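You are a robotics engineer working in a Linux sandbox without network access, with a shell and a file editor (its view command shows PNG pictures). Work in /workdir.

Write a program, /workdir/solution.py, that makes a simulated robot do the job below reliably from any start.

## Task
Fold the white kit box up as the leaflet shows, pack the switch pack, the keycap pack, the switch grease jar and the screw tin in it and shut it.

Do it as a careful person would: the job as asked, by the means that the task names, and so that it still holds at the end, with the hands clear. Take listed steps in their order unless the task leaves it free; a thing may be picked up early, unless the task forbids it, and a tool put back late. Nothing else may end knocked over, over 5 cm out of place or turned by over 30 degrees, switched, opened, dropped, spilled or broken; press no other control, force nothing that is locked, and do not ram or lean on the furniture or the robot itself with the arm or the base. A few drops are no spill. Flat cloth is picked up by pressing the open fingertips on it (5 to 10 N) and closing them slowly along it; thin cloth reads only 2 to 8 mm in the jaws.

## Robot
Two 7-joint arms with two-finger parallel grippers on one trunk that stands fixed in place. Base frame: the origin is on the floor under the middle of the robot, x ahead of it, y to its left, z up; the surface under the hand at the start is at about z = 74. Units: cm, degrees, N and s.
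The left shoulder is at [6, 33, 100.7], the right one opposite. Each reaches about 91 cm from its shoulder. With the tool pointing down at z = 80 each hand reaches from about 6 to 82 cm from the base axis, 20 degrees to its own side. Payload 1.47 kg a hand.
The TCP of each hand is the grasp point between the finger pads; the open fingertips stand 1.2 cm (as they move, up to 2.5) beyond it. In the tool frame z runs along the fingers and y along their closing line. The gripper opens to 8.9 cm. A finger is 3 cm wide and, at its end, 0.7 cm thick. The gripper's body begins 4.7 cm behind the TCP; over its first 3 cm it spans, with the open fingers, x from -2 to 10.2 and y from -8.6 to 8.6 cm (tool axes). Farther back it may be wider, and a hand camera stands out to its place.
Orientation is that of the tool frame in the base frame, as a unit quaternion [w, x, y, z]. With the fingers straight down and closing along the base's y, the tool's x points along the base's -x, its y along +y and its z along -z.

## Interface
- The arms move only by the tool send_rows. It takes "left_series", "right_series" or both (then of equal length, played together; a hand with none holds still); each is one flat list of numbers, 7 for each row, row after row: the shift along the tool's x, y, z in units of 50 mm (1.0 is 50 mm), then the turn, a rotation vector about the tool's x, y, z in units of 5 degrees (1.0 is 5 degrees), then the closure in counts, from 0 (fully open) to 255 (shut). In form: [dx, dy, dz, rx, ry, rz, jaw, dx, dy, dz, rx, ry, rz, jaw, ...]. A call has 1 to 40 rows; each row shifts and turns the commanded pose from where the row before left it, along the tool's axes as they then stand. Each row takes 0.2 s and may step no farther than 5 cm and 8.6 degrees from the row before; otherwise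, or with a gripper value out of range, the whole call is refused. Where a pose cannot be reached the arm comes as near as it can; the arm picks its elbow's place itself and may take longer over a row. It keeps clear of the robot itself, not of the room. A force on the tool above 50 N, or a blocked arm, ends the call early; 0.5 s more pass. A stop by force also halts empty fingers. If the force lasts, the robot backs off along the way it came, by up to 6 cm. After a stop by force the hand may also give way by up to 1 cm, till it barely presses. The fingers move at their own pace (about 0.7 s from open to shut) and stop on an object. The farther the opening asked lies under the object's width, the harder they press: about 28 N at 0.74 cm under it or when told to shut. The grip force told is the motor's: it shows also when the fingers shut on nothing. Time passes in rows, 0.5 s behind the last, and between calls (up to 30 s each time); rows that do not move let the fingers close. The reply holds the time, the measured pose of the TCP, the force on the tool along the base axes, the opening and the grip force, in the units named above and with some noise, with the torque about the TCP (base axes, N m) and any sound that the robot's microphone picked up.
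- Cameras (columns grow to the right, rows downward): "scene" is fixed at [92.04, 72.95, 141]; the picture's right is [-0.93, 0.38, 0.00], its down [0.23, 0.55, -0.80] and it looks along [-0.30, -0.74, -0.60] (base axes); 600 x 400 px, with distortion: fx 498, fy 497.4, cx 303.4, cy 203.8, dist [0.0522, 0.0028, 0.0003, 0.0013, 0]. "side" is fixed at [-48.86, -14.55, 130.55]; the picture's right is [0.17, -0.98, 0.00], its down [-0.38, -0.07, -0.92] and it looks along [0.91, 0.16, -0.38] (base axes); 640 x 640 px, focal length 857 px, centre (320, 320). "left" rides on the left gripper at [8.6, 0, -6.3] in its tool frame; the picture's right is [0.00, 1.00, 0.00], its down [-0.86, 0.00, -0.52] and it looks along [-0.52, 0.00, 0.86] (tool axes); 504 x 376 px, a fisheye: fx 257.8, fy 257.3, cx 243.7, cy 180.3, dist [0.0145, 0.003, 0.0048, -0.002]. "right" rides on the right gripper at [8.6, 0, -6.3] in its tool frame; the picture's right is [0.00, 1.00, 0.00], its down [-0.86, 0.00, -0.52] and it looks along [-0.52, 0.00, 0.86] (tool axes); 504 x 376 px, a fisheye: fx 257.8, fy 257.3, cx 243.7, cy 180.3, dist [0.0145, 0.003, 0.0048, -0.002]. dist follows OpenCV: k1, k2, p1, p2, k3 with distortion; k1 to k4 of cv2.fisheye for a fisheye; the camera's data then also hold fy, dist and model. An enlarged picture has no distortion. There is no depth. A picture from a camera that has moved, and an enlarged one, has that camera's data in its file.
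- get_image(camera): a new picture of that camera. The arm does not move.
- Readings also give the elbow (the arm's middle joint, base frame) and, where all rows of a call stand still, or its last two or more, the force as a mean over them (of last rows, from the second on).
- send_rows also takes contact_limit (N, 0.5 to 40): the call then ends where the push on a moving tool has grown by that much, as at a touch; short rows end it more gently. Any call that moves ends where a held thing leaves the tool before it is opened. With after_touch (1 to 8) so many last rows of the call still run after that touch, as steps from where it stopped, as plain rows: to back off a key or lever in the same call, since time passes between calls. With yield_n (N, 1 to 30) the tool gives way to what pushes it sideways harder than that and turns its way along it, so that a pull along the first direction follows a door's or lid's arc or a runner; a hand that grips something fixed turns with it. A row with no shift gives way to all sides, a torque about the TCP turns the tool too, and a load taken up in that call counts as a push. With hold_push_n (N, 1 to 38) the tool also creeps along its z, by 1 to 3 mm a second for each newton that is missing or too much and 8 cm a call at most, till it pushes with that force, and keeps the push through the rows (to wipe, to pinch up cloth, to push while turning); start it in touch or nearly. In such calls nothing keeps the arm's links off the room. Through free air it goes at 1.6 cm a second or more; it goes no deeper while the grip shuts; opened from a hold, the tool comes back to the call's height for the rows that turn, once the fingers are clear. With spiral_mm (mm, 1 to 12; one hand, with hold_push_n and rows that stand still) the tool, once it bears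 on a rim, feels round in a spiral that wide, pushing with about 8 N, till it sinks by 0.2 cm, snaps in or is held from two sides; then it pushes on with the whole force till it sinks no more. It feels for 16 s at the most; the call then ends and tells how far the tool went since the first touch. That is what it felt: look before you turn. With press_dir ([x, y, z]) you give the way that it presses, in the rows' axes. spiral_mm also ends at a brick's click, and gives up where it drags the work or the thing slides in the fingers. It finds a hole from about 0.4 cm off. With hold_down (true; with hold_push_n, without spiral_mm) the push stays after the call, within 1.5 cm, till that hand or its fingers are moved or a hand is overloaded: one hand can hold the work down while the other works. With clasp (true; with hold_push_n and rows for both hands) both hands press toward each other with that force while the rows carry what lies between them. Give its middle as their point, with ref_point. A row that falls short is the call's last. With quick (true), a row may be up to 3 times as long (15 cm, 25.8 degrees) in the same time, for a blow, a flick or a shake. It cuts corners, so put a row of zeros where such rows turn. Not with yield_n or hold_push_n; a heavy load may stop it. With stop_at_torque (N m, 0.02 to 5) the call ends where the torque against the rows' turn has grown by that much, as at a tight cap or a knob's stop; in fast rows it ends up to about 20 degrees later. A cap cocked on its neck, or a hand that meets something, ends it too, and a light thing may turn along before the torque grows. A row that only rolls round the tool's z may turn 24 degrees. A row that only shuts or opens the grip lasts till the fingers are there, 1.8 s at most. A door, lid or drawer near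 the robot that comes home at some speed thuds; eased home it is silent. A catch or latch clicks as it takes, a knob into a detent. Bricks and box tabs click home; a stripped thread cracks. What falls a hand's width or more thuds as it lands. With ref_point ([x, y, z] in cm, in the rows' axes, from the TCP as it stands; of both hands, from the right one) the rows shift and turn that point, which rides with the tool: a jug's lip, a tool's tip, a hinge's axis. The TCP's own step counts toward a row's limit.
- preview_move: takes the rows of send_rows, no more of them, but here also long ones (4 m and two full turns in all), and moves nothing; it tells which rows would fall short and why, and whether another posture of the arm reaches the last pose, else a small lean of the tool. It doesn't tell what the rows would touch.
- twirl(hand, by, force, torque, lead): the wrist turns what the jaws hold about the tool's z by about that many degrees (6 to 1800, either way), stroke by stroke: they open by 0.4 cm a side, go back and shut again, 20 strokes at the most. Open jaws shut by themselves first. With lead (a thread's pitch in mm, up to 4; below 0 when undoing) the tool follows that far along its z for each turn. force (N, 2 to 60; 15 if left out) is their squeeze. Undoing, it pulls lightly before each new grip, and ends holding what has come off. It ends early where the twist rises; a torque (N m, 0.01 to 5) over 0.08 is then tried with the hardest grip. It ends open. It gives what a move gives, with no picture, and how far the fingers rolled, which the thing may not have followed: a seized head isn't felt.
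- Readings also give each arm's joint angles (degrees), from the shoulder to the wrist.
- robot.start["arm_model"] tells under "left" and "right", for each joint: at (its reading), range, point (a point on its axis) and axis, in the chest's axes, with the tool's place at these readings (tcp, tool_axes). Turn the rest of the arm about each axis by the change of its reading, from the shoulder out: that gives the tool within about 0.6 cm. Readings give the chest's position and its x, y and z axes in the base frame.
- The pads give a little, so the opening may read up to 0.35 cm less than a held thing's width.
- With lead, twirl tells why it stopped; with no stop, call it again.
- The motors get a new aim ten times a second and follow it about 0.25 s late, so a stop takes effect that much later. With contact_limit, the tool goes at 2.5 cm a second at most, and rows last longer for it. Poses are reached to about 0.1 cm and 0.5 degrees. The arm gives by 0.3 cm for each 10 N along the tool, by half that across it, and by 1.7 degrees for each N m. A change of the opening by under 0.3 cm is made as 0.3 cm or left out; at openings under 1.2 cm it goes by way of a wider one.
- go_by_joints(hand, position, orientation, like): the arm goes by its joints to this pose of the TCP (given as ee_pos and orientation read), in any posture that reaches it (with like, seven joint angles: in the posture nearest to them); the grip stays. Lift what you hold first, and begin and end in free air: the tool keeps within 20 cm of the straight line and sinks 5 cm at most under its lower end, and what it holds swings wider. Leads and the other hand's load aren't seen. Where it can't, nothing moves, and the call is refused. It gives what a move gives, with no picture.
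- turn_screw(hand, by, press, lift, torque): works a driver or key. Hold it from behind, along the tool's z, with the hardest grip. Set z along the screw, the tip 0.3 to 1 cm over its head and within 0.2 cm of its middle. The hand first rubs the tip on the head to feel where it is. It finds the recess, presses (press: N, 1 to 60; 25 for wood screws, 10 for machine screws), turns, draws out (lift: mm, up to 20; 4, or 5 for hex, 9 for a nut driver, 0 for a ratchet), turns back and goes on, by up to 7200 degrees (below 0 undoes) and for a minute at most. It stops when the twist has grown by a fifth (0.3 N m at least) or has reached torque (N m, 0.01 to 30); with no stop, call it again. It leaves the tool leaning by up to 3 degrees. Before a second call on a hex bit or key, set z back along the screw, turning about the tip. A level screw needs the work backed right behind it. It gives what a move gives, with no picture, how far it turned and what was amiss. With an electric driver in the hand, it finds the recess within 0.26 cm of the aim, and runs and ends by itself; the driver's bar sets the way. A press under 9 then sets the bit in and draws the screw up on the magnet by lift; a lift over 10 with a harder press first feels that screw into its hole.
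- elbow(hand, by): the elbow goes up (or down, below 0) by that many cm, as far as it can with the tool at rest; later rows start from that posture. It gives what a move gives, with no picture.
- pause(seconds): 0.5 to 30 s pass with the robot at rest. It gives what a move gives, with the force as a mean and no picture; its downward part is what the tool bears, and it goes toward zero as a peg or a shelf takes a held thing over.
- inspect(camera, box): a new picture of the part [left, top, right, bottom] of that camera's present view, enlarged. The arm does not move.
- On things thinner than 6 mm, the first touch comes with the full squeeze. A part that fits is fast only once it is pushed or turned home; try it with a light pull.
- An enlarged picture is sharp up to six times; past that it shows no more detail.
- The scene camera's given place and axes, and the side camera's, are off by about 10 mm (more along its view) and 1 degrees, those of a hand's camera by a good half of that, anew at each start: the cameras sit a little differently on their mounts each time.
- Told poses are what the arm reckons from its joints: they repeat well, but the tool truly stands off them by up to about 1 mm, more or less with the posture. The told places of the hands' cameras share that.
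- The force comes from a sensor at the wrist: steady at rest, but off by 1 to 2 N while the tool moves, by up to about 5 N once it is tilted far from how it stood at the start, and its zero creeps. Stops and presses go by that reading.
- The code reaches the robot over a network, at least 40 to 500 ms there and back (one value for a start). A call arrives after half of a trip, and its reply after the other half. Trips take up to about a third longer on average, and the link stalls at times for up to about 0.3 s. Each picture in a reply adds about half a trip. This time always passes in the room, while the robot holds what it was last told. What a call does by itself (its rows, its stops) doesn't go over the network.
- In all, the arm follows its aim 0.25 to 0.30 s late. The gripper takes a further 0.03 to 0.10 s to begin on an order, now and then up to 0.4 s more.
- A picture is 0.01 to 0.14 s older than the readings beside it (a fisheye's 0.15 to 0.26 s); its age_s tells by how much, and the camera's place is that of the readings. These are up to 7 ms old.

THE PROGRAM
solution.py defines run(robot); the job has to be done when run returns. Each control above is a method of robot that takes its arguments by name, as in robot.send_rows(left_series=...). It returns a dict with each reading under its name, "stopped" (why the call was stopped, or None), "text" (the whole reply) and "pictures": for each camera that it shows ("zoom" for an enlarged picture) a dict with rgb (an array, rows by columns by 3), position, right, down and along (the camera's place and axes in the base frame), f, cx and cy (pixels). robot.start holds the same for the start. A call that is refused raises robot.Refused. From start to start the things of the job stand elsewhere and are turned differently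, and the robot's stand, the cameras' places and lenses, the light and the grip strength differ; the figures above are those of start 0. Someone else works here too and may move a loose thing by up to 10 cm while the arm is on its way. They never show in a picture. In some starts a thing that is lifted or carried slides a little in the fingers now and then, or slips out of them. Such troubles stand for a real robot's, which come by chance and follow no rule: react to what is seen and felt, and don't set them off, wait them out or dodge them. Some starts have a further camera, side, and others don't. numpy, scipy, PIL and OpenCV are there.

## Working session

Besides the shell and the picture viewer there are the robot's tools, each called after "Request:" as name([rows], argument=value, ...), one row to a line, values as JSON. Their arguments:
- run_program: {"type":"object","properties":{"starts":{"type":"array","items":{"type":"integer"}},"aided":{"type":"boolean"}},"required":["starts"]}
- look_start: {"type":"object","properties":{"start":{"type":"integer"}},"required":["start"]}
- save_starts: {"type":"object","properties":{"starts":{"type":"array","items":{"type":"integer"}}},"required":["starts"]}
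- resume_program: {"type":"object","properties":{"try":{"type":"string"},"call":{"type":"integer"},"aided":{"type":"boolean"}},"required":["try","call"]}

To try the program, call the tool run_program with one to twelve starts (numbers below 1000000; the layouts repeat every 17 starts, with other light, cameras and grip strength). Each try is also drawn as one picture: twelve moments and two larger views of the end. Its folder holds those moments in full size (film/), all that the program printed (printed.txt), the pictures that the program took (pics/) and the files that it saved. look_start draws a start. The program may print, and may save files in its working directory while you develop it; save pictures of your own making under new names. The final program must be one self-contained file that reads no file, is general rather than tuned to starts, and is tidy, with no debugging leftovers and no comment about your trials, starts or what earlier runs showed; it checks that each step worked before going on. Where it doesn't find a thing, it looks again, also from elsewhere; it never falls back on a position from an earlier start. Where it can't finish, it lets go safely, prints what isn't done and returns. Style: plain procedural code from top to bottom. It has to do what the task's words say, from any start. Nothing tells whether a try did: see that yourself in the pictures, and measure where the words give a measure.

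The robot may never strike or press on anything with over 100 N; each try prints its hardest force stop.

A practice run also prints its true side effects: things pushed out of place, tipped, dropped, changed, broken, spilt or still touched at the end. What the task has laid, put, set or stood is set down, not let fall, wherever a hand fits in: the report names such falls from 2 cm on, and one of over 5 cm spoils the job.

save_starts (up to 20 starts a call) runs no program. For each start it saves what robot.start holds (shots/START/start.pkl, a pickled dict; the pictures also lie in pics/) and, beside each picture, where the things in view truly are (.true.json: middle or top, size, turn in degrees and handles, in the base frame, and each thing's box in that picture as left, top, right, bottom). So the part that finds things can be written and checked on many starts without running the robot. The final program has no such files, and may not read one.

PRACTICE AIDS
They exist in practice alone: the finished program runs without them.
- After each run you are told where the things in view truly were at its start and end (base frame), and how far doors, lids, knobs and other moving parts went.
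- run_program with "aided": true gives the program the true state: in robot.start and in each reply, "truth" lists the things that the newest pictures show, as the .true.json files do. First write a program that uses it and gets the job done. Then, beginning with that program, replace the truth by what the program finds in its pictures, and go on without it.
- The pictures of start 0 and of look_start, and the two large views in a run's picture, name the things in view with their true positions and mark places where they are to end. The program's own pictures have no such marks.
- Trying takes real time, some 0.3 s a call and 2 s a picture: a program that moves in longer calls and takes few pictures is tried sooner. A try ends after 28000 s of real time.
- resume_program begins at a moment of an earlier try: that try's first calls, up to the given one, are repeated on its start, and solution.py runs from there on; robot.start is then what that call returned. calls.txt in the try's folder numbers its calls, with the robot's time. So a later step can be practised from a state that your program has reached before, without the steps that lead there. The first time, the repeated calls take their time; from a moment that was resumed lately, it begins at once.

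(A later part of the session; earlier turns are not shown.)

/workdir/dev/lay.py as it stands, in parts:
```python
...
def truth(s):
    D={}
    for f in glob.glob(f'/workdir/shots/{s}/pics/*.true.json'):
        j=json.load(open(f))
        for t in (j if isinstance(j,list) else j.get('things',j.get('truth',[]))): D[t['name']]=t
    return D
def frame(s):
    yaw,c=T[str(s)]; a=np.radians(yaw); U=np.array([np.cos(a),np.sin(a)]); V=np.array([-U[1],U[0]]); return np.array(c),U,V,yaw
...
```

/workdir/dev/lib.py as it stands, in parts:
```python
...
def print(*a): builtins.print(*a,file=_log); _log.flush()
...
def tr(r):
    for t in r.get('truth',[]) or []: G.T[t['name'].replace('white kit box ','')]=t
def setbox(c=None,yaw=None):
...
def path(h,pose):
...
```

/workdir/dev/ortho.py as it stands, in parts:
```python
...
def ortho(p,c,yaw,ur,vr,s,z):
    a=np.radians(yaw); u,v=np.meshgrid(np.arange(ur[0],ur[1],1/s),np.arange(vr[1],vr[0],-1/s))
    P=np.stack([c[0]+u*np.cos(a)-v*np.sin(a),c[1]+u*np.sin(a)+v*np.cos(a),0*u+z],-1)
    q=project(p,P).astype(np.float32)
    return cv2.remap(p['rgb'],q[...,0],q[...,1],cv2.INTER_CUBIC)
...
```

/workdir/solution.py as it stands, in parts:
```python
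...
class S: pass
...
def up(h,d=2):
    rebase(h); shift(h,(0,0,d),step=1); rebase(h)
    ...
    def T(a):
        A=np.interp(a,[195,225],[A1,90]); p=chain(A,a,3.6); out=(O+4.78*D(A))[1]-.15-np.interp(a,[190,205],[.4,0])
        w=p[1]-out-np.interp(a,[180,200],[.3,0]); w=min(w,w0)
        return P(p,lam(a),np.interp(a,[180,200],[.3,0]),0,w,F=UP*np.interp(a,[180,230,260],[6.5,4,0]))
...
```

```bash
cd /workdir; cat dev/tab.py; cat dev/fitc.py; cat dev/ortho.py; cat shots/7/pics/000_left.json; python3 - <<'E'
import pickle
s=pickle.load(open('/workdir/shots/7/start.pkl','rb')); print(s.keys()); print({k:v for k,v in s['pictures']['left'].items() if k!='rgb'})
from PIL import Image
W=Image.new('RGB',(504*4,376*3))
for k,n in enumerate((1,3,8,11,13,15)):
    for j,c in enumerate(('left','right')):
        W.paste(Image.open(f'/workdir/shots/{n}/pics/000_{c}.png'),((k%2*2+j)*504,k//2*376))
W.resize((1612,902)).save('/workdir/dev/m.png')
E
```

```text
import sys; sys.path.insert(0,'dev')
from ortho import *
out={}
for i in range(17):
    s=pickle.load(open(f'shots/{i}/start.pkl','rb'))
    b=json.load(open(f'shots/{i}/pics/000_right.true.json'))['things'][0]
    pts=[]
    for c in ('right','left'):
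        p=s['pictures'][c]; f=cv2.GaussianBlur(p['rgb'],(0,0),1).astype(float)
        m=((f[...,1]>1.2*f[...,0]+4)&(f[...,1]>30)).astype(np.uint8); m=cv2.morphologyEx(m,cv2.MORPH_OPEN,np.ones((3,3)))
        q=dict(p); q['rgb']=m*255
        o=ortho(q,[0,0],0,(10,100),(-60,40),5,74.)>128
        e=o&~(cv2.erode(o.astype(np.uint8),np.ones((3,3)))>0); y,x=np.nonzero(e); pts.append(np.c_[10+x/5,40-y/5])
    P=np.vstack(pts); best=(0,)
    P=P[np.linalg.norm(P-b['centre'][:2],axis=1)<45]
    for t in np.arange(b['yaw']-30,b['yaw']+30,.5):
        a=np.radians(t); u=P@[np.cos(a),np.sin(a)]; v=P@[-np.sin(a),np.cos(a)]
        u0=np.percentile(u,99); v0=np.percentile(v,1); n=(abs(u-u0)<.4).sum()+(abs(v-v0)<.4).sum()
        if n>best[0]: best=(n,t,u0,v0)
    n,t,u0,v0=best; a=np.radians(t); U=np.array([np.cos(a),np.sin(a)]); V=np.array([-np.sin(a),np.cos(a)])
    C=u0*U+v0*V; d=np.array(b['centre'][:2])-C
    T={}
    for f in glob.glob(f'shots/{i}/pics/*.true.json'):
        for k in json.load(open(f))['things']: T[k['name']]=k
    it=[np.array(T[n]['centre'][:2])-C for n in ['switch pack','keycap pack','switch grease jar','screw tin']]
    c=C-19*U+10*V
    print(i,t,C.round(1),'box lat %.1f depth %.1f dyaw %.0f'%(-d@U,d@V,b['yaw']-t),'items',[(round(-k@U),round(k@V)) for k in it],'L->base %.0f lid %.0f'%(np.linalg.norm(c-[6,33]),np.linalg.norm(c+16*V-[6,33])),'R->base %.0f'%np.linalg.norm(c-[6,-33]))
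    out[i]=(t,C.tolist())
json.dump(out,open('dev/tables.json','w'))
import json,sys,numpy as np,os
os.chdir('/tmp'); sys.path.insert(0,'/workdir/dev')
import lib,builtins
from scipy.spatial.transform import Rotation as Rot
from scipy.optimize import nnls
pr=builtins.print
lib.G.model=lib.MODEL
np.set_printoptions(precision=2,suppress=True,linewidth=200)
D=json.load(open(sys.argv[1]))
for mode in ('joint','joint+cart','onek+cart'):
  A=[];b=[]
  for i,d in enumerate(D):
    p,R,P,Ax=lib.fk(d['h'],d['q']); J=np.vstack([np.cross(Ax,p-P).T/100,Ax.T])
    if i%8==0:
        F0=np.r_[d['F'],d['T']]
        if mode=='joint': pr(d['h'],d['q'],p-d['p'],F0)
        continue
    W=np.r_[d['F'],d['T']]-F0; tau=J.T@W
    e=np.r_[(np.array(d['p'])-d['cp'])/100,Rot.from_matrix(np.array(d['R'])@np.array(d['cR']).T).as_rotvec()]
    M=J*tau
    if mode.startswith('onek'): M=M.sum(1,keepdims=True)
    if 'cart' in mode: M=np.c_[M,np.r_[W[:3],0,0,0]]
    w=np.array([100,100,100,3,3,3.]); A.append(M*w[:,None]); b.append(e*w)
  A=np.vstack(A); b=np.concatenate(b); x,r=nnls(A,b)
  pr(mode,'K',1/np.maximum(x,1e-6),'rms',r/np.sqrt(len(b)/2))
  pr(np.c_[b.reshape(-1,6)[:,:3],(A@x-b).reshape(-1,6)[:,:3]][[1,6,8,13,15,16,20,22,27]])
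import pickle,json,glob,numpy as np,cv2,sys
def project(p,P):
    d=P-np.array(p['position']); x=d@np.array(p['right']); y=d@np.array(p['down']); z=d@np.array(p['along'])
    z=np.maximum(z,1e-3); a=x/z;b=y/z
    m=p.get('model'); k=p.get('dist')
    if m=='fisheye':
        r=np.hypot(a,b)+1e-9; t=np.arctan(r); td=t*(1+k[0]*t**2+k[1]*t**4+k[2]*t**6+k[3]*t**8); a=a*td/r;b=b*td/r
    elif m=='radial':
        r2=a*a+b*b; s=1+k[0]*r2+k[1]*r2**2+k[4]*r2**3
        a,b=a*s+2*k[2]*a*b+k[3]*(r2+2*a*a), b*s+k[2]*(r2+2*b*b)+2*k[3]*a*b
    return np.stack([p['f']*a+p['cx'],p.get('fy',p['f'])*b+p['cy']],-1)
def ortho(p,c,yaw,ur,vr,s,z):
    a=np.radians(yaw); u,v=np.meshgrid(np.arange(ur[0],ur[1],1/s),np.arange(vr[1],vr[0],-1/s))
    P=np.stack([c[0]+u*np.cos(a)-v*np.sin(a),c[1]+u*np.sin(a)+v*np.cos(a),0*u+z],-1)
    q=project(p,P).astype(np.float32)
    return cv2.remap(p['rgb'],q[...,0],q[...,1],cv2.INTER_CUBIC)
if __name__=='__main__':
    ims=[]
    for i in range(17):
        s=pickle.load(open(f'shots/{i}/start.pkl','rb'))
        b=json.load(open(f'shots/{i}/pics/000_right.true.json'))['things'][0]
        o=ortho(s['pictures']['right'],b['centre'],b['yaw'],(-45,35),(-30,45),4,74.2)
        cv2.putText(o,str(i),(5,20),0,.7,(255,0,0),2)
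        a=np.radians(b['yaw']); 
        ims.append(o)
    ims.append(ims[0]*0)
    W=np.vstack([np.hstack(ims[k*6:k*6+6]) for k in range(3)])
    cv2.imwrite('dev/m.png',W[...,::-1])
{"position": [34.48, 17.03, 113.04], "right": [-0.0003, 1.0, 0.0004], "down": [0.8568, 0.0001, 0.5157], "along": [0.5157, 0.0005, -0.8568], "f": 257.8, "cx": 243.7, "cy": 180.3, "fy": 257.3, "dist": [0.0145, 0.003, 0.0048, -0.002], "model": "fisheye", "age_s": 0.211}dict_keys(['stopped', 'text', 'time_s', 'left_ee_pos', 'left_orientation', 'left_ft_force', 'left_torque', 'left_grip_width', 'left_gripper_force', 'left_joint angles', 'left_elbow', 'right_ee_pos', 'right_orientation', 'right_ft_force', 'right_torque', 'right_grip_width', 'right_gripper_force', 'right_joint angles', 'right_elbow', 'chest position', 'chest axes', 'pictures', 'arm_model'])
{'position': array([ 34.48,  17.03, 113.04]), 'right': array([-3.e-04,  1.e+00,  4.e-04]), 'down': array([8.568e-01, 1.000e-04, 5.157e-01]), 'along': array([ 5.157e-01,  5.000e-04, -8.568e-01]), 'f': 257.8, 'cx': 243.7, 'cy': 180.3, 'fy': 257.3, 'dist': array([ 0.0145,  0.003 ,  0.0048, -0.002 ]), 'model': 'fisheye', 'age_s': 0.211}
```

View /workdir/dev/m.png

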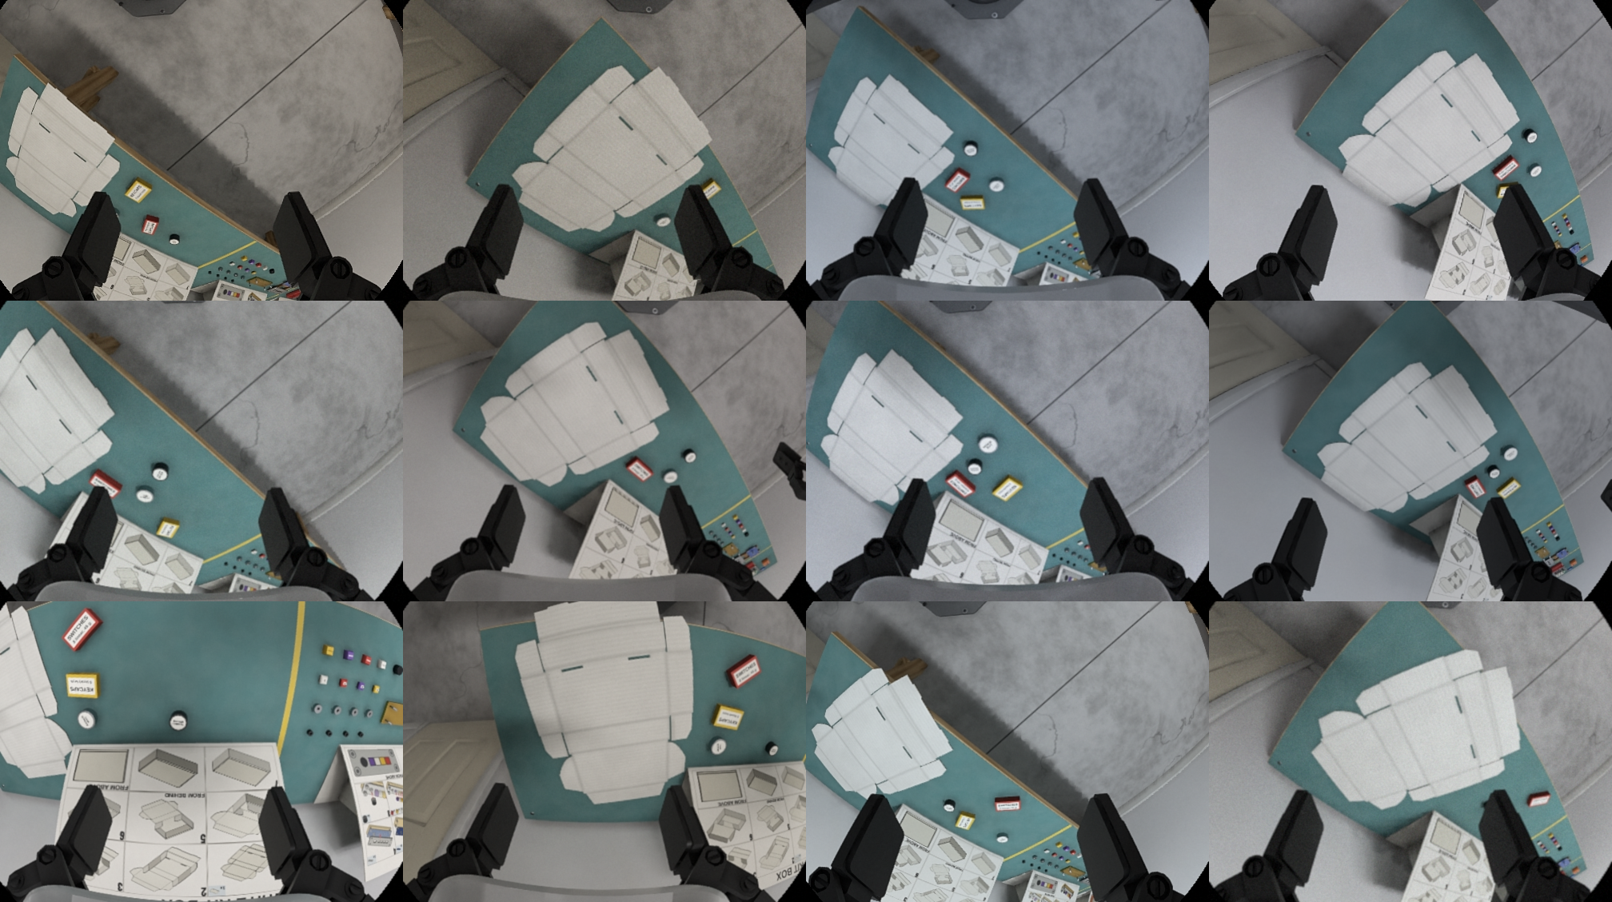

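```bash
cd /workdir; cat > /tmp/o.py <<'E'
import sys; sys.path.insert(0,'/workdir/dev')
from ortho import *; from lay import *
ims=[]
for i in range(17):
    s=pickle.load(open(f'/workdir/shots/{i}/start.pkl','rb')); c,U,V,yaw=frame(i)
    o=ortho(s['pictures']['right'],c,yaw,(-80,5),(-10,52),4,74.1)
    for k in range(0,81,10): cv2.line(o,(int((80-k)*4),0),(int((80-k)*4),6),(255,0,0),1)
    for k in range(0,51,10): cv2.line(o,(0,int((52-k)*4)),(6,int((52-k)*4)),(255,0,0),1)
    cv2.putText(o,str(i),(12,24),0,.7,(255,0,0),2); ims.append(o)
ims+= [ims[0]*0]*3
W=np.vstack([np.hstack(ims[k*5:k*5+5]) for k in range(4)]); cv2.imwrite('/workdir/dev/m.png',W[...,::-1])
for i in range(17):
    D=truth(i); print(i,[ (D[n]['size'],D[n]['foot_top_z'][0]) for n in ('white kit box','switch pack','keycap pack','switch grease jar','screw tin')])
print(truth(13)['kit box leaflet'],tc(13,truth(13)['kit box leaflet']['centre']))
E
python3 /tmp/o.py
```

```text
0 [([20.3, 12.3, 0.3], 74.0), ([6.6, 3.6, 1.9], 74.0), ([6.2, 4.2, 1.6], 74.0), ([3.2, 3.2, 2.0], 74.0), ([3.8, 3.8, 1.7], 74.0)]
1 [([20.3, 12.3, 0.3], 74.0), ([6.6, 3.6, 1.9], 74.0), ([6.2, 4.2, 1.6], 74.0), ([3.2, 3.2, 2.0], 74.0), ([3.8, 3.8, 1.7], 74.0)]
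2 [([20.3, 12.3, 0.3], 74.0), ([6.6, 3.6, 1.9], 74.0), ([6.2, 4.2, 1.6], 74.0), ([3.2, 3.2, 2.0], 74.0), ([3.8, 3.8, 1.7], 74.0)]
3 [([20.3, 12.3, 0.3], 74.0), ([6.6, 3.6, 1.9], 74.0), ([6.2, 4.2, 1.6], 74.0), ([3.2, 3.2, 2.0], 74.0), ([3.8, 3.8, 1.7], 74.0)]
4 [([20.3, 12.3, 0.3], 74.0), ([6.6, 3.6, 1.9], 74.0), ([6.2, 4.2, 1.6], 74.0), ([3.2, 3.2, 2.0], 74.0), ([3.8, 3.8, 1.7], 74.0)]
5 [([20.3, 12.3, 0.3], 74.0), ([6.6, 3.6, 1.9], 74.0), ([6.2, 4.2, 1.6], 74.0), ([3.2, 3.2, 2.0], 74.0), ([3.8, 3.8, 1.7], 74.0)]
6 [([20.3, 12.3, 0.3], 74.0), ([6.6, 3.6, 1.9], 74.0), ([6.2, 4.2, 1.6], 74.0), ([3.2, 3.2, 2.0], 74.0), ([3.8, 3.8, 1.7], 74.0)]
7 [([20.3, 12.3, 0.3], 74.0), ([6.6, 3.6, 1.9], 74.0), ([6.2, 4.2, 1.6], 74.0), ([3.2, 3.2, 2.0], 74.0), ([3.8, 3.8, 1.7], 74.0)]
8 [([20.3, 12.3, 0.3], 74.0), ([6.6, 3.6, 1.9], 74.0), ([6.2, 4.2, 1.6], 74.0), ([3.2, 3.2, 2.0], 74.0), ([3.8, 3.8, 1.7], 74.0)]
9 [([20.3, 12.3, 0.3], 74.0), ([6.6, 3.6, 1.9], 74.0), ([6.2, 4.2, 1.6], 74.0), ([3.2, 3.2, 2.0], 74.0), ([3.8, 3.8, 1.7], 74.0)]
10 [([20.3, 12.3, 0.3], 74.0), ([6.6, 3.6, 1.9], 74.0), ([6.2, 4.2, 1.6], 74.0), ([3.2, 3.2, 2.0], 74.0), ([3.8, 3.8, 1.7], 74.0)]
11 [([20.3, 12.3, 0.3], 74.0), ([6.6, 3.6, 1.9], 74.0), ([6.2, 4.2, 1.6], 74.0), ([3.2, 3.2, 2.0], 74.0), ([3.8, 3.8, 1.7], 74.0)]
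12 [([20.3, 12.3, 0.3], 74.0), ([6.6, 3.6, 1.9], 74.0), ([6.2, 4.2, 1.6], 74.0), ([3.2, 3.2, 2.0], 74.0), ([3.8, 3.8, 1.7], 74.0)]
13 [([20.3, 12.3, 0.3], 74.0), ([6.6, 3.6, 1.9], 74.0), ([6.2, 4.2, 1.6], 74.0), ([3.2, 3.2, 2.0], 74.0), ([3.8, 3.8, 1.7], 74.0)]
14 [([20.3, 12.3, 0.3], 74.0), ([6.6, 3.6, 1.9], 74.0), ([6.2, 4.2, 1.6], 74.0), ([3.2, 3.2, 2.0], 74.0), ([3.8, 3.8, 1.7], 74.0)]
15 [([20.3, 12.3, 0.3], 74.0), ([6.6, 3.6, 1.9], 74.0), ([6.2, 4.2, 1.6], 74.0), ([3.2, 3.2, 2.0], 74.0), ([3.8, 3.8, 1.7], 74.0)]
16 [([20.3, 12.3, 0.3], 74.0), ([6.6, 3.6, 1.9], 74.0), ([6.2, 4.2, 1.6], 74.0), ([3.2, 3.2, 2.0], 74.0), ([3.8, 3.8, 1.7], 74.0)]
{'name': 'kit box leaflet', 'centre': [68.5, 20.9, 87.3], 'size': [42.0, 19.3, 26.5], 'yaw': -89.0, 'tilt': 0, 'foot_top_z': [74.0, 100.5], 'box': [55, 177, 372, 367]} [60.80934877 38.49890291]
```

View /workdir/dev/m.png

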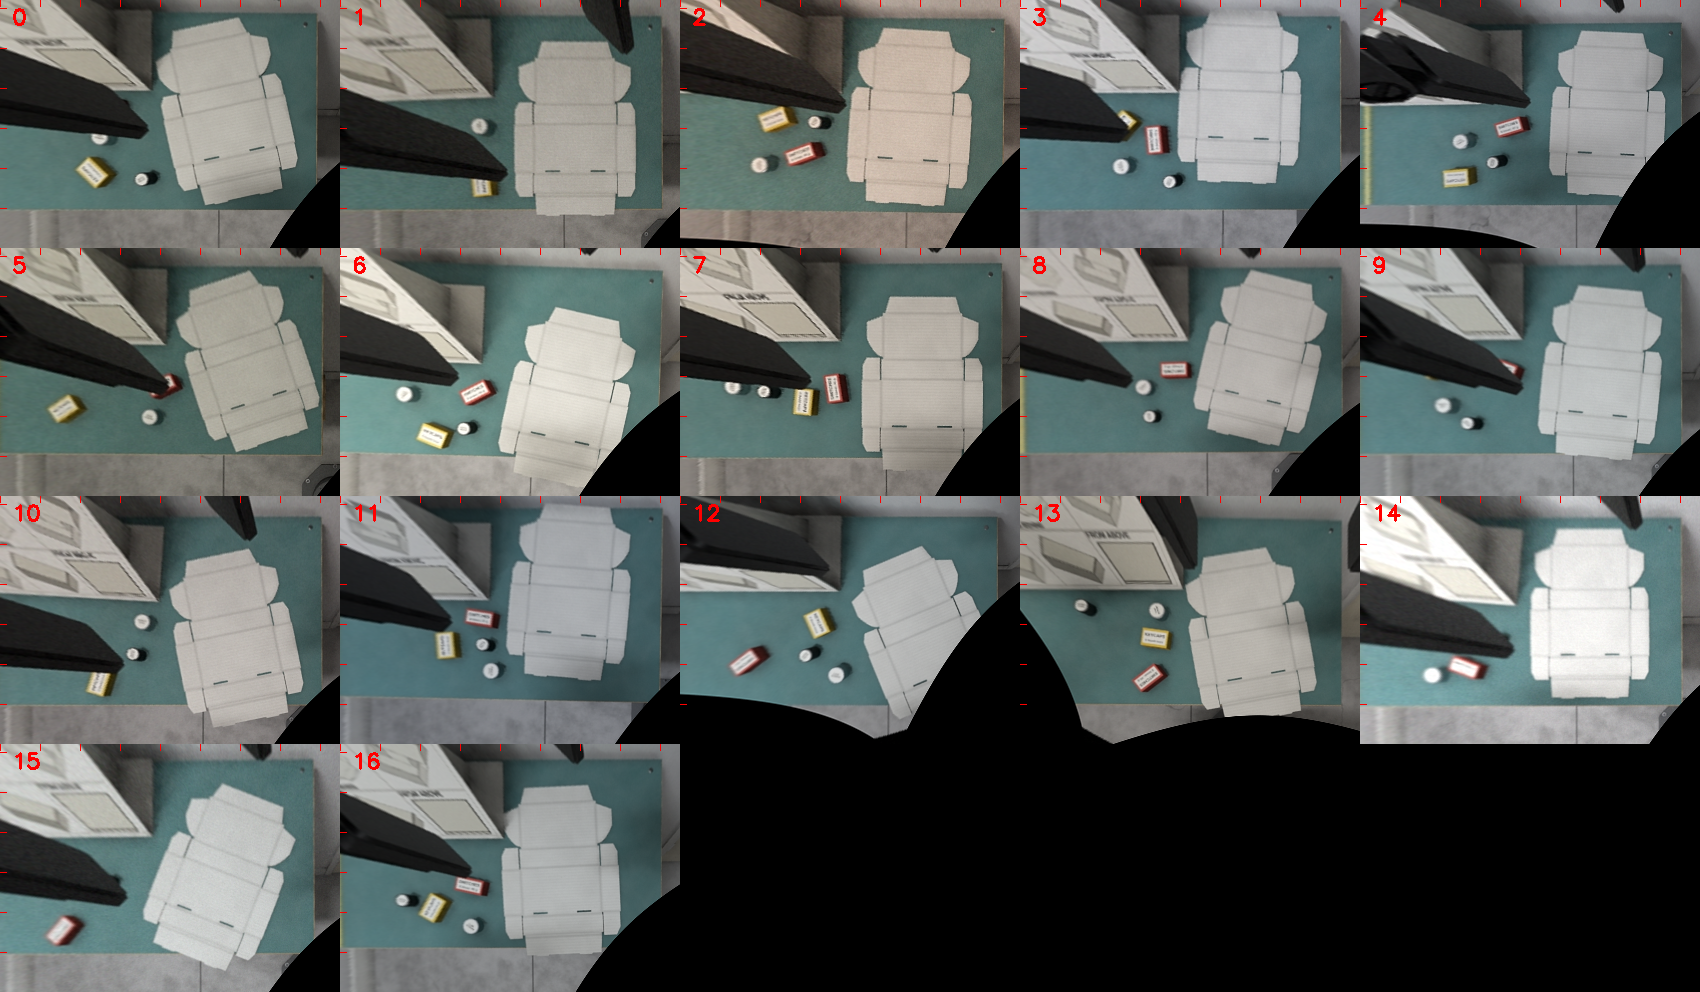

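```bash
mkdir -p /workdir/src; cd /workdir; cat > src/1_motion.py <<'E'
"""Fold the white kit box, pack the four things in it and shut it.

Places are given in the box's frame, in cm: the origin lies on the table under the middle of the
base, U points to the box's right, V back toward the lid and UP up.
"""
from types import SimpleNamespace

import cv2
import numpy as np
from scipy.optimize import least_squares
from scipy.spatial.transform import Rotation

U, V, UP = np.eye(3)
TABLE_Z = 74.0
OPEN = 8.89                 # widest opening of the jaws
TIP = 2.43                  # the shut fingertips stand this far beyond the TCP
FINGER = 1.5                # half the width of a finger

S = SimpleNamespace()       # the robot, its last reply and all that is known of the scene


class Stuck(Exception):
    """A step could not be done."""


# ---------------------------------------------------------------------------------- geometry

def sin(degrees):
    return np.sin(np.radians(degrees))


def cos(degrees):
    return np.cos(np.radians(degrees))


def unit(vector):
    return np.asarray(vector, float) / np.linalg.norm(vector)


def turn(axis, degrees):
    return Rotation.from_rotvec(np.radians(degrees) * unit(axis)).as_matrix()


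def span(first, last, step):
    """Values from first to last, both included, at most step apart."""
    return np.linspace(first, last, int(np.ceil(abs(last - first) / step)) + 1)


def placed(points, where):
    """Points of a thing that stands on the table at where = (x, y, yaw), in the base frame."""
    return np.asarray(points, float) @ turn(UP, where[2]).T + (where[0], where[1], TABLE_Z)


def local(points, where):
    """The inverse of placed."""
    return (np.asarray(points, float) - (where[0], where[1], TABLE_Z)) @ turn(UP, where[2])


def leaning(toward, degrees):
    """The way the fingers point when the hand leans over toward a side."""
    return -unit(toward) * sin(degrees) - UP * cos(degrees)


def pose(point, along, camera, at=(0, 0, TIP), where=None):
    """The TCP's pose that puts the tool's point at on a point of the box, or of a thing at where."""
    where = S.box if where is None else where
    z = unit(along)
    x = unit(camera - z * (z @ camera))
    axes = turn(UP, where[2]) @ np.column_stack([x, np.cross(z, x), z])
    return placed(point, where) - axes @ at, axes


def tip_length(width):
    """How far the fingertips stand beyond the TCP at an opening."""
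    return np.sqrt(5.5 ** 2 - (3.55 - (OPEN - width) / 2) ** 2) - 3.0


# ---------------------------------------------------------------------------------- the arms

def measured(hand):
    w, x, y, z = S.reply[hand + "_orientation"]
    return np.array(S.reply[hand + "_ee_pos"], float), Rotation.from_quat([x, y, z, w]).as_matrix()


def tip(hand, at=(0, 0, TIP)):
    position, axes = measured(hand)
    return local(position + axes @ at, S.box)


def force(hand):
    return np.array(S.reply[hand + "_ft_force"]) @ turn(UP, S.box[2])


def opening(hand):
    return S.reply[hand + "_grip_width"]


def shoulder(hand):
    return S.chest + S.arms[hand]["point"][0]


def forward(hand, joints):
    """The TCP's position and axes at these joint angles, and the Jacobian there."""
    arm = S.arms[hand]
    axes, shift, points, spins = np.eye(3), S.chest, [], []
    for point, axis, at, angle in zip(arm["point"], arm["axis"], arm["at"], joints):
        points.append(axes @ point + shift)
        spins.append(axes @ axis)
        axes = axes @ turn(axis, angle - at)
        shift = points[-1] - axes @ point
    position = axes @ arm["tcp"] + shift
    jacobian = np.hstack([np.cross(spins, position - np.array(points)), spins]).T
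    return position, axes @ np.transpose(arm["tool_axes"]), jacobian


def give(hand):
    """The matrix of how far the tool gives under a force, in cm per N along the base axes."""
    jacobian = forward(hand, S.reply[hand + "_joint angles"])[2][:3]
    return jacobian @ jacobian.T / 80000 + 0.0175 * np.eye(3)


def loaded(hand, goal, load):
    """The pose to command so that the tool stays at goal while load pushes on it."""
    return (goal[0] - S.give[hand] @ turn(UP, S.box[2]) @ load, *goal[1:])


def reaches(hand, goal):
    """Whether the wrist can get to where this pose needs it, with the arm still a little bent."""
    along = goal[1][:, 2]
    arm = goal[0] - 24.7 * along - shoulder(hand)
    return np.hypot(np.linalg.norm(np.cross(arm, along)) - 7.6, arm @ along) < 63


def move(hand, poses, step=4.0, degrees=8.0, holding=False, **options):
    """Goes through poses (position, axes[, opening]); returns why it was stopped, or ''."""
    position, axes = S.aim[hand]
    width, rows = S.width[hand], []
    for goal in poses:
        width = goal[2] if len(goal) > 2 else width
        spin = Rotation.from_matrix(axes.T @ goal[1]).as_rotvec()
        count = max(np.linalg.norm(goal[0] - position) / step, np.degrees(np.linalg.norm(spin)) / degrees)
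        for part in np.linspace(0, 1, max(1, int(np.ceil(count - 1e-6))) + 1)[1:]:
            rows.append((position + (goal[0] - position) * part,
                         axes @ Rotation.from_rotvec(spin * part).as_matrix(), width))
        position, axes = goal[:2]
    for first in range(0, len(rows), 40):
        series, track = [], [S.aim[hand][0]]
        for position, axes, width in rows[first:first + 40]:
            before, frame = S.aim[hand]
            spin = Rotation.from_matrix(frame.T @ axes).as_rotvec(degrees=True)
            closure = np.clip(round(255 * (1 - width / OPEN)), 0, 255)
            series += [*((position - before) @ frame / 5), *(spin / 5), closure]
            S.aim[hand], S.width[hand] = (position, axes), width
            track.append(position)
        S.reply = S.robot.send_rows(**{hand + "_series": [float(n) for n in series]}, **options)
        why = S.reply["stopped"] or ("out of reach" if "out of reach" in S.reply["text"] else "")
        if why:
            S.aim[hand] = measured(hand)
            if "left the tool" in why and not holding:
                done = first + int(why.split("row ")[1].split()[0]) - 1
                return move(hand, rows[done:], step, degrees, **options)
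            return why
    return ""


def shift(hand, by, **options):
    position, axes = S.aim[hand]
    return move(hand, [(position + turn(UP, S.box[2]) @ by, axes)], **options)


def jaws(hand, width):
    if width != S.width[hand]:
        move(hand, [(*S.aim[hand], width)])


def route(hand, start, goal):
    """Poses from start to goal, rolling the way round that keeps the last joint in its range."""
    swing = Rotation.align_vectors([goal[1][:, 2]], [start[1][:, 2]])[0]
    roll = Rotation.from_matrix((swing.as_matrix() @ start[1]).T @ goal[1]).as_rotvec(degrees=True)[2]
    ways = []
    for angle in (roll, roll - np.copysign(360, roll)):
        count = max(abs(angle) / 7.5, np.linalg.norm(goal[0] - start[0]) / 4, swing.magnitude() / 0.1)
        poses = [(start[0] + (goal[0] - start[0]) * part,
                  Rotation.from_rotvec(swing.as_rotvec() * part).as_matrix() @ start[1] @ turn(UP, angle * part))
                 for part in np.linspace(0, 1, int(count * 1.15) + 2)[1:]]
        joints = np.array(S.reply[hand + "_joint angles"], float)
        for position, axes in poses + poses[-1:]:
            now, frame, jacobian = forward(hand, joints)
            jacobian[3:] *= 20
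            error = np.r_[position - now, 20 * Rotation.from_matrix(axes @ frame.T).as_rotvec()]
            joints += np.degrees(jacobian.T @ np.linalg.solve(jacobian @ jacobian.T + 4 * np.eye(6), error))
        ways.append((abs(joints[6]), poses))
        if abs(joints[6]) < 160:
            break
    return min(ways, key=lambda way: way[0])[1]


def travel(hand, goal, height=12, **options):
    """Rises to a height over the table, goes across and comes down on a pose in free air."""
    start, above = [(np.r_[position[:2], max(position[2], TABLE_Z + height)], axes)
                    for position, axes in (S.aim[hand], goal[:2])]
    down = [(np.r_[goal[0][:2], z], goal[1]) for z in span(above[0][2], goal[0][2], 2.5)]
    why = move(hand, [start, start] + route(hand, start, above) + down + [goal[:2]], 4.9, 8.5, **options)
    if why and "left the tool" not in why:
        raise Stuck(f"the {hand} hand could not get to its place ({why})")
    if not why:
        S.aim[hand] = measured(hand)
        if np.linalg.norm(S.aim[hand][0] - goal[0]) > 0.05:
            move(hand, [goal[:2]])
        S.give[hand] = give(hand)
    return why


def touch(hand, depth, limit=2.5, **options):
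    """Lowers the hand till it touches something, by depth at the most; tells whether it did."""
    return bool(shift(hand, -UP * depth, step=0.4, contact_limit=limit, **options))


def bear_down(hand, newtons):
    """Presses straight down and keeps pressing while the other hand works."""
    way = -unit(give(hand) @ UP)
    move(hand, [S.aim[hand]] * 5, hold_push_n=float(newtons * -way[2]), hold_down=True,
         press_dir=[float(n) for n in way @ S.aim[hand][1]])
    S.give[hand] = give(hand)
    S.aim[hand] = loaded(hand, measured(hand), UP * (force(hand) @ UP))


def lift_off(hand, height=2):
    """Takes the load off the tool the way it was put on, then raises it."""
    position, axes = measured(hand)
    move(hand, [(position, axes), (position + UP * height, axes)], step=1)
    S.aim[hand] = measured(hand)


def wake(robot):
    S.robot, S.reply = robot, robot.start
    S.arms, S.chest = robot.start["arm_model"], np.array(robot.start["chest position"], float)
    S.aim = {hand: measured(hand) for hand in ("left", "right")}
    S.give = {hand: give(hand) for hand in S.aim}
    S.width = {hand: OPEN for hand in S.aim}
    S.mount = {hand: np.zeros(6) for hand in S.aim}
    S.box = np.zeros(3)
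E
cat > /tmp/d.py <<'E'

def run(robot):
    wake(robot); T={t['name']:t for t in robot.start['truth']}
    b=T['white kit box']; S.box=np.array([*b['centre'][:2],b['yaw']])
    import json; out=open('log.txt','w')
    def pic(h,tag):
        move(h,[S.aim[h]]); r=robot.get_image(camera=h); print(tag,h,r['time_s'],r[h+'_joint angles'],file=out)
        json.dump(r['truth'],open(f'truth_{tag}.json','w'))
    jaws('right',0); jaws('left',0)
    for k,(p,c) in enumerate((((-1,4,19),-U),((0,9,19),V),((7,6,17),U))):
        travel('right',pose(p,-UP,c),20); pic('right',f'r{k}')
    travel('right',pose((22,8,18),-UP,U),20)
    for k,(p,c,l) in enumerate((((0,2,17),V,25),((-7,2,17),-U,15),((0,-2,17),-V,0))):
        g=pose(p,leaning(-V,l),c)
        if reaches('left',g): travel('left',g,20); pic('left',f'l{k}')
    jaws('left',OPEN)
    for n in ('switch pack','keycap pack','switch grease jar','screw tin'):
        if n not in T: continue
        d=np.array(T[n]['centre'])-shoulder('left'); w=(*T[n]['centre'][:2],np.degrees(np.arctan2(d[1],d[0])))
        for l in (20,25,30,35,40,45,50):
            a=leaning(-U,l); g=pose(UP*1-a*9,a,U,where=w)
            if reaches('left',g): travel('left',g,14); pic('left',n.replace(' ','_')); break
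E
cat src/1_motion.py /tmp/d.py > solution.py
```

```text
(no output)
```

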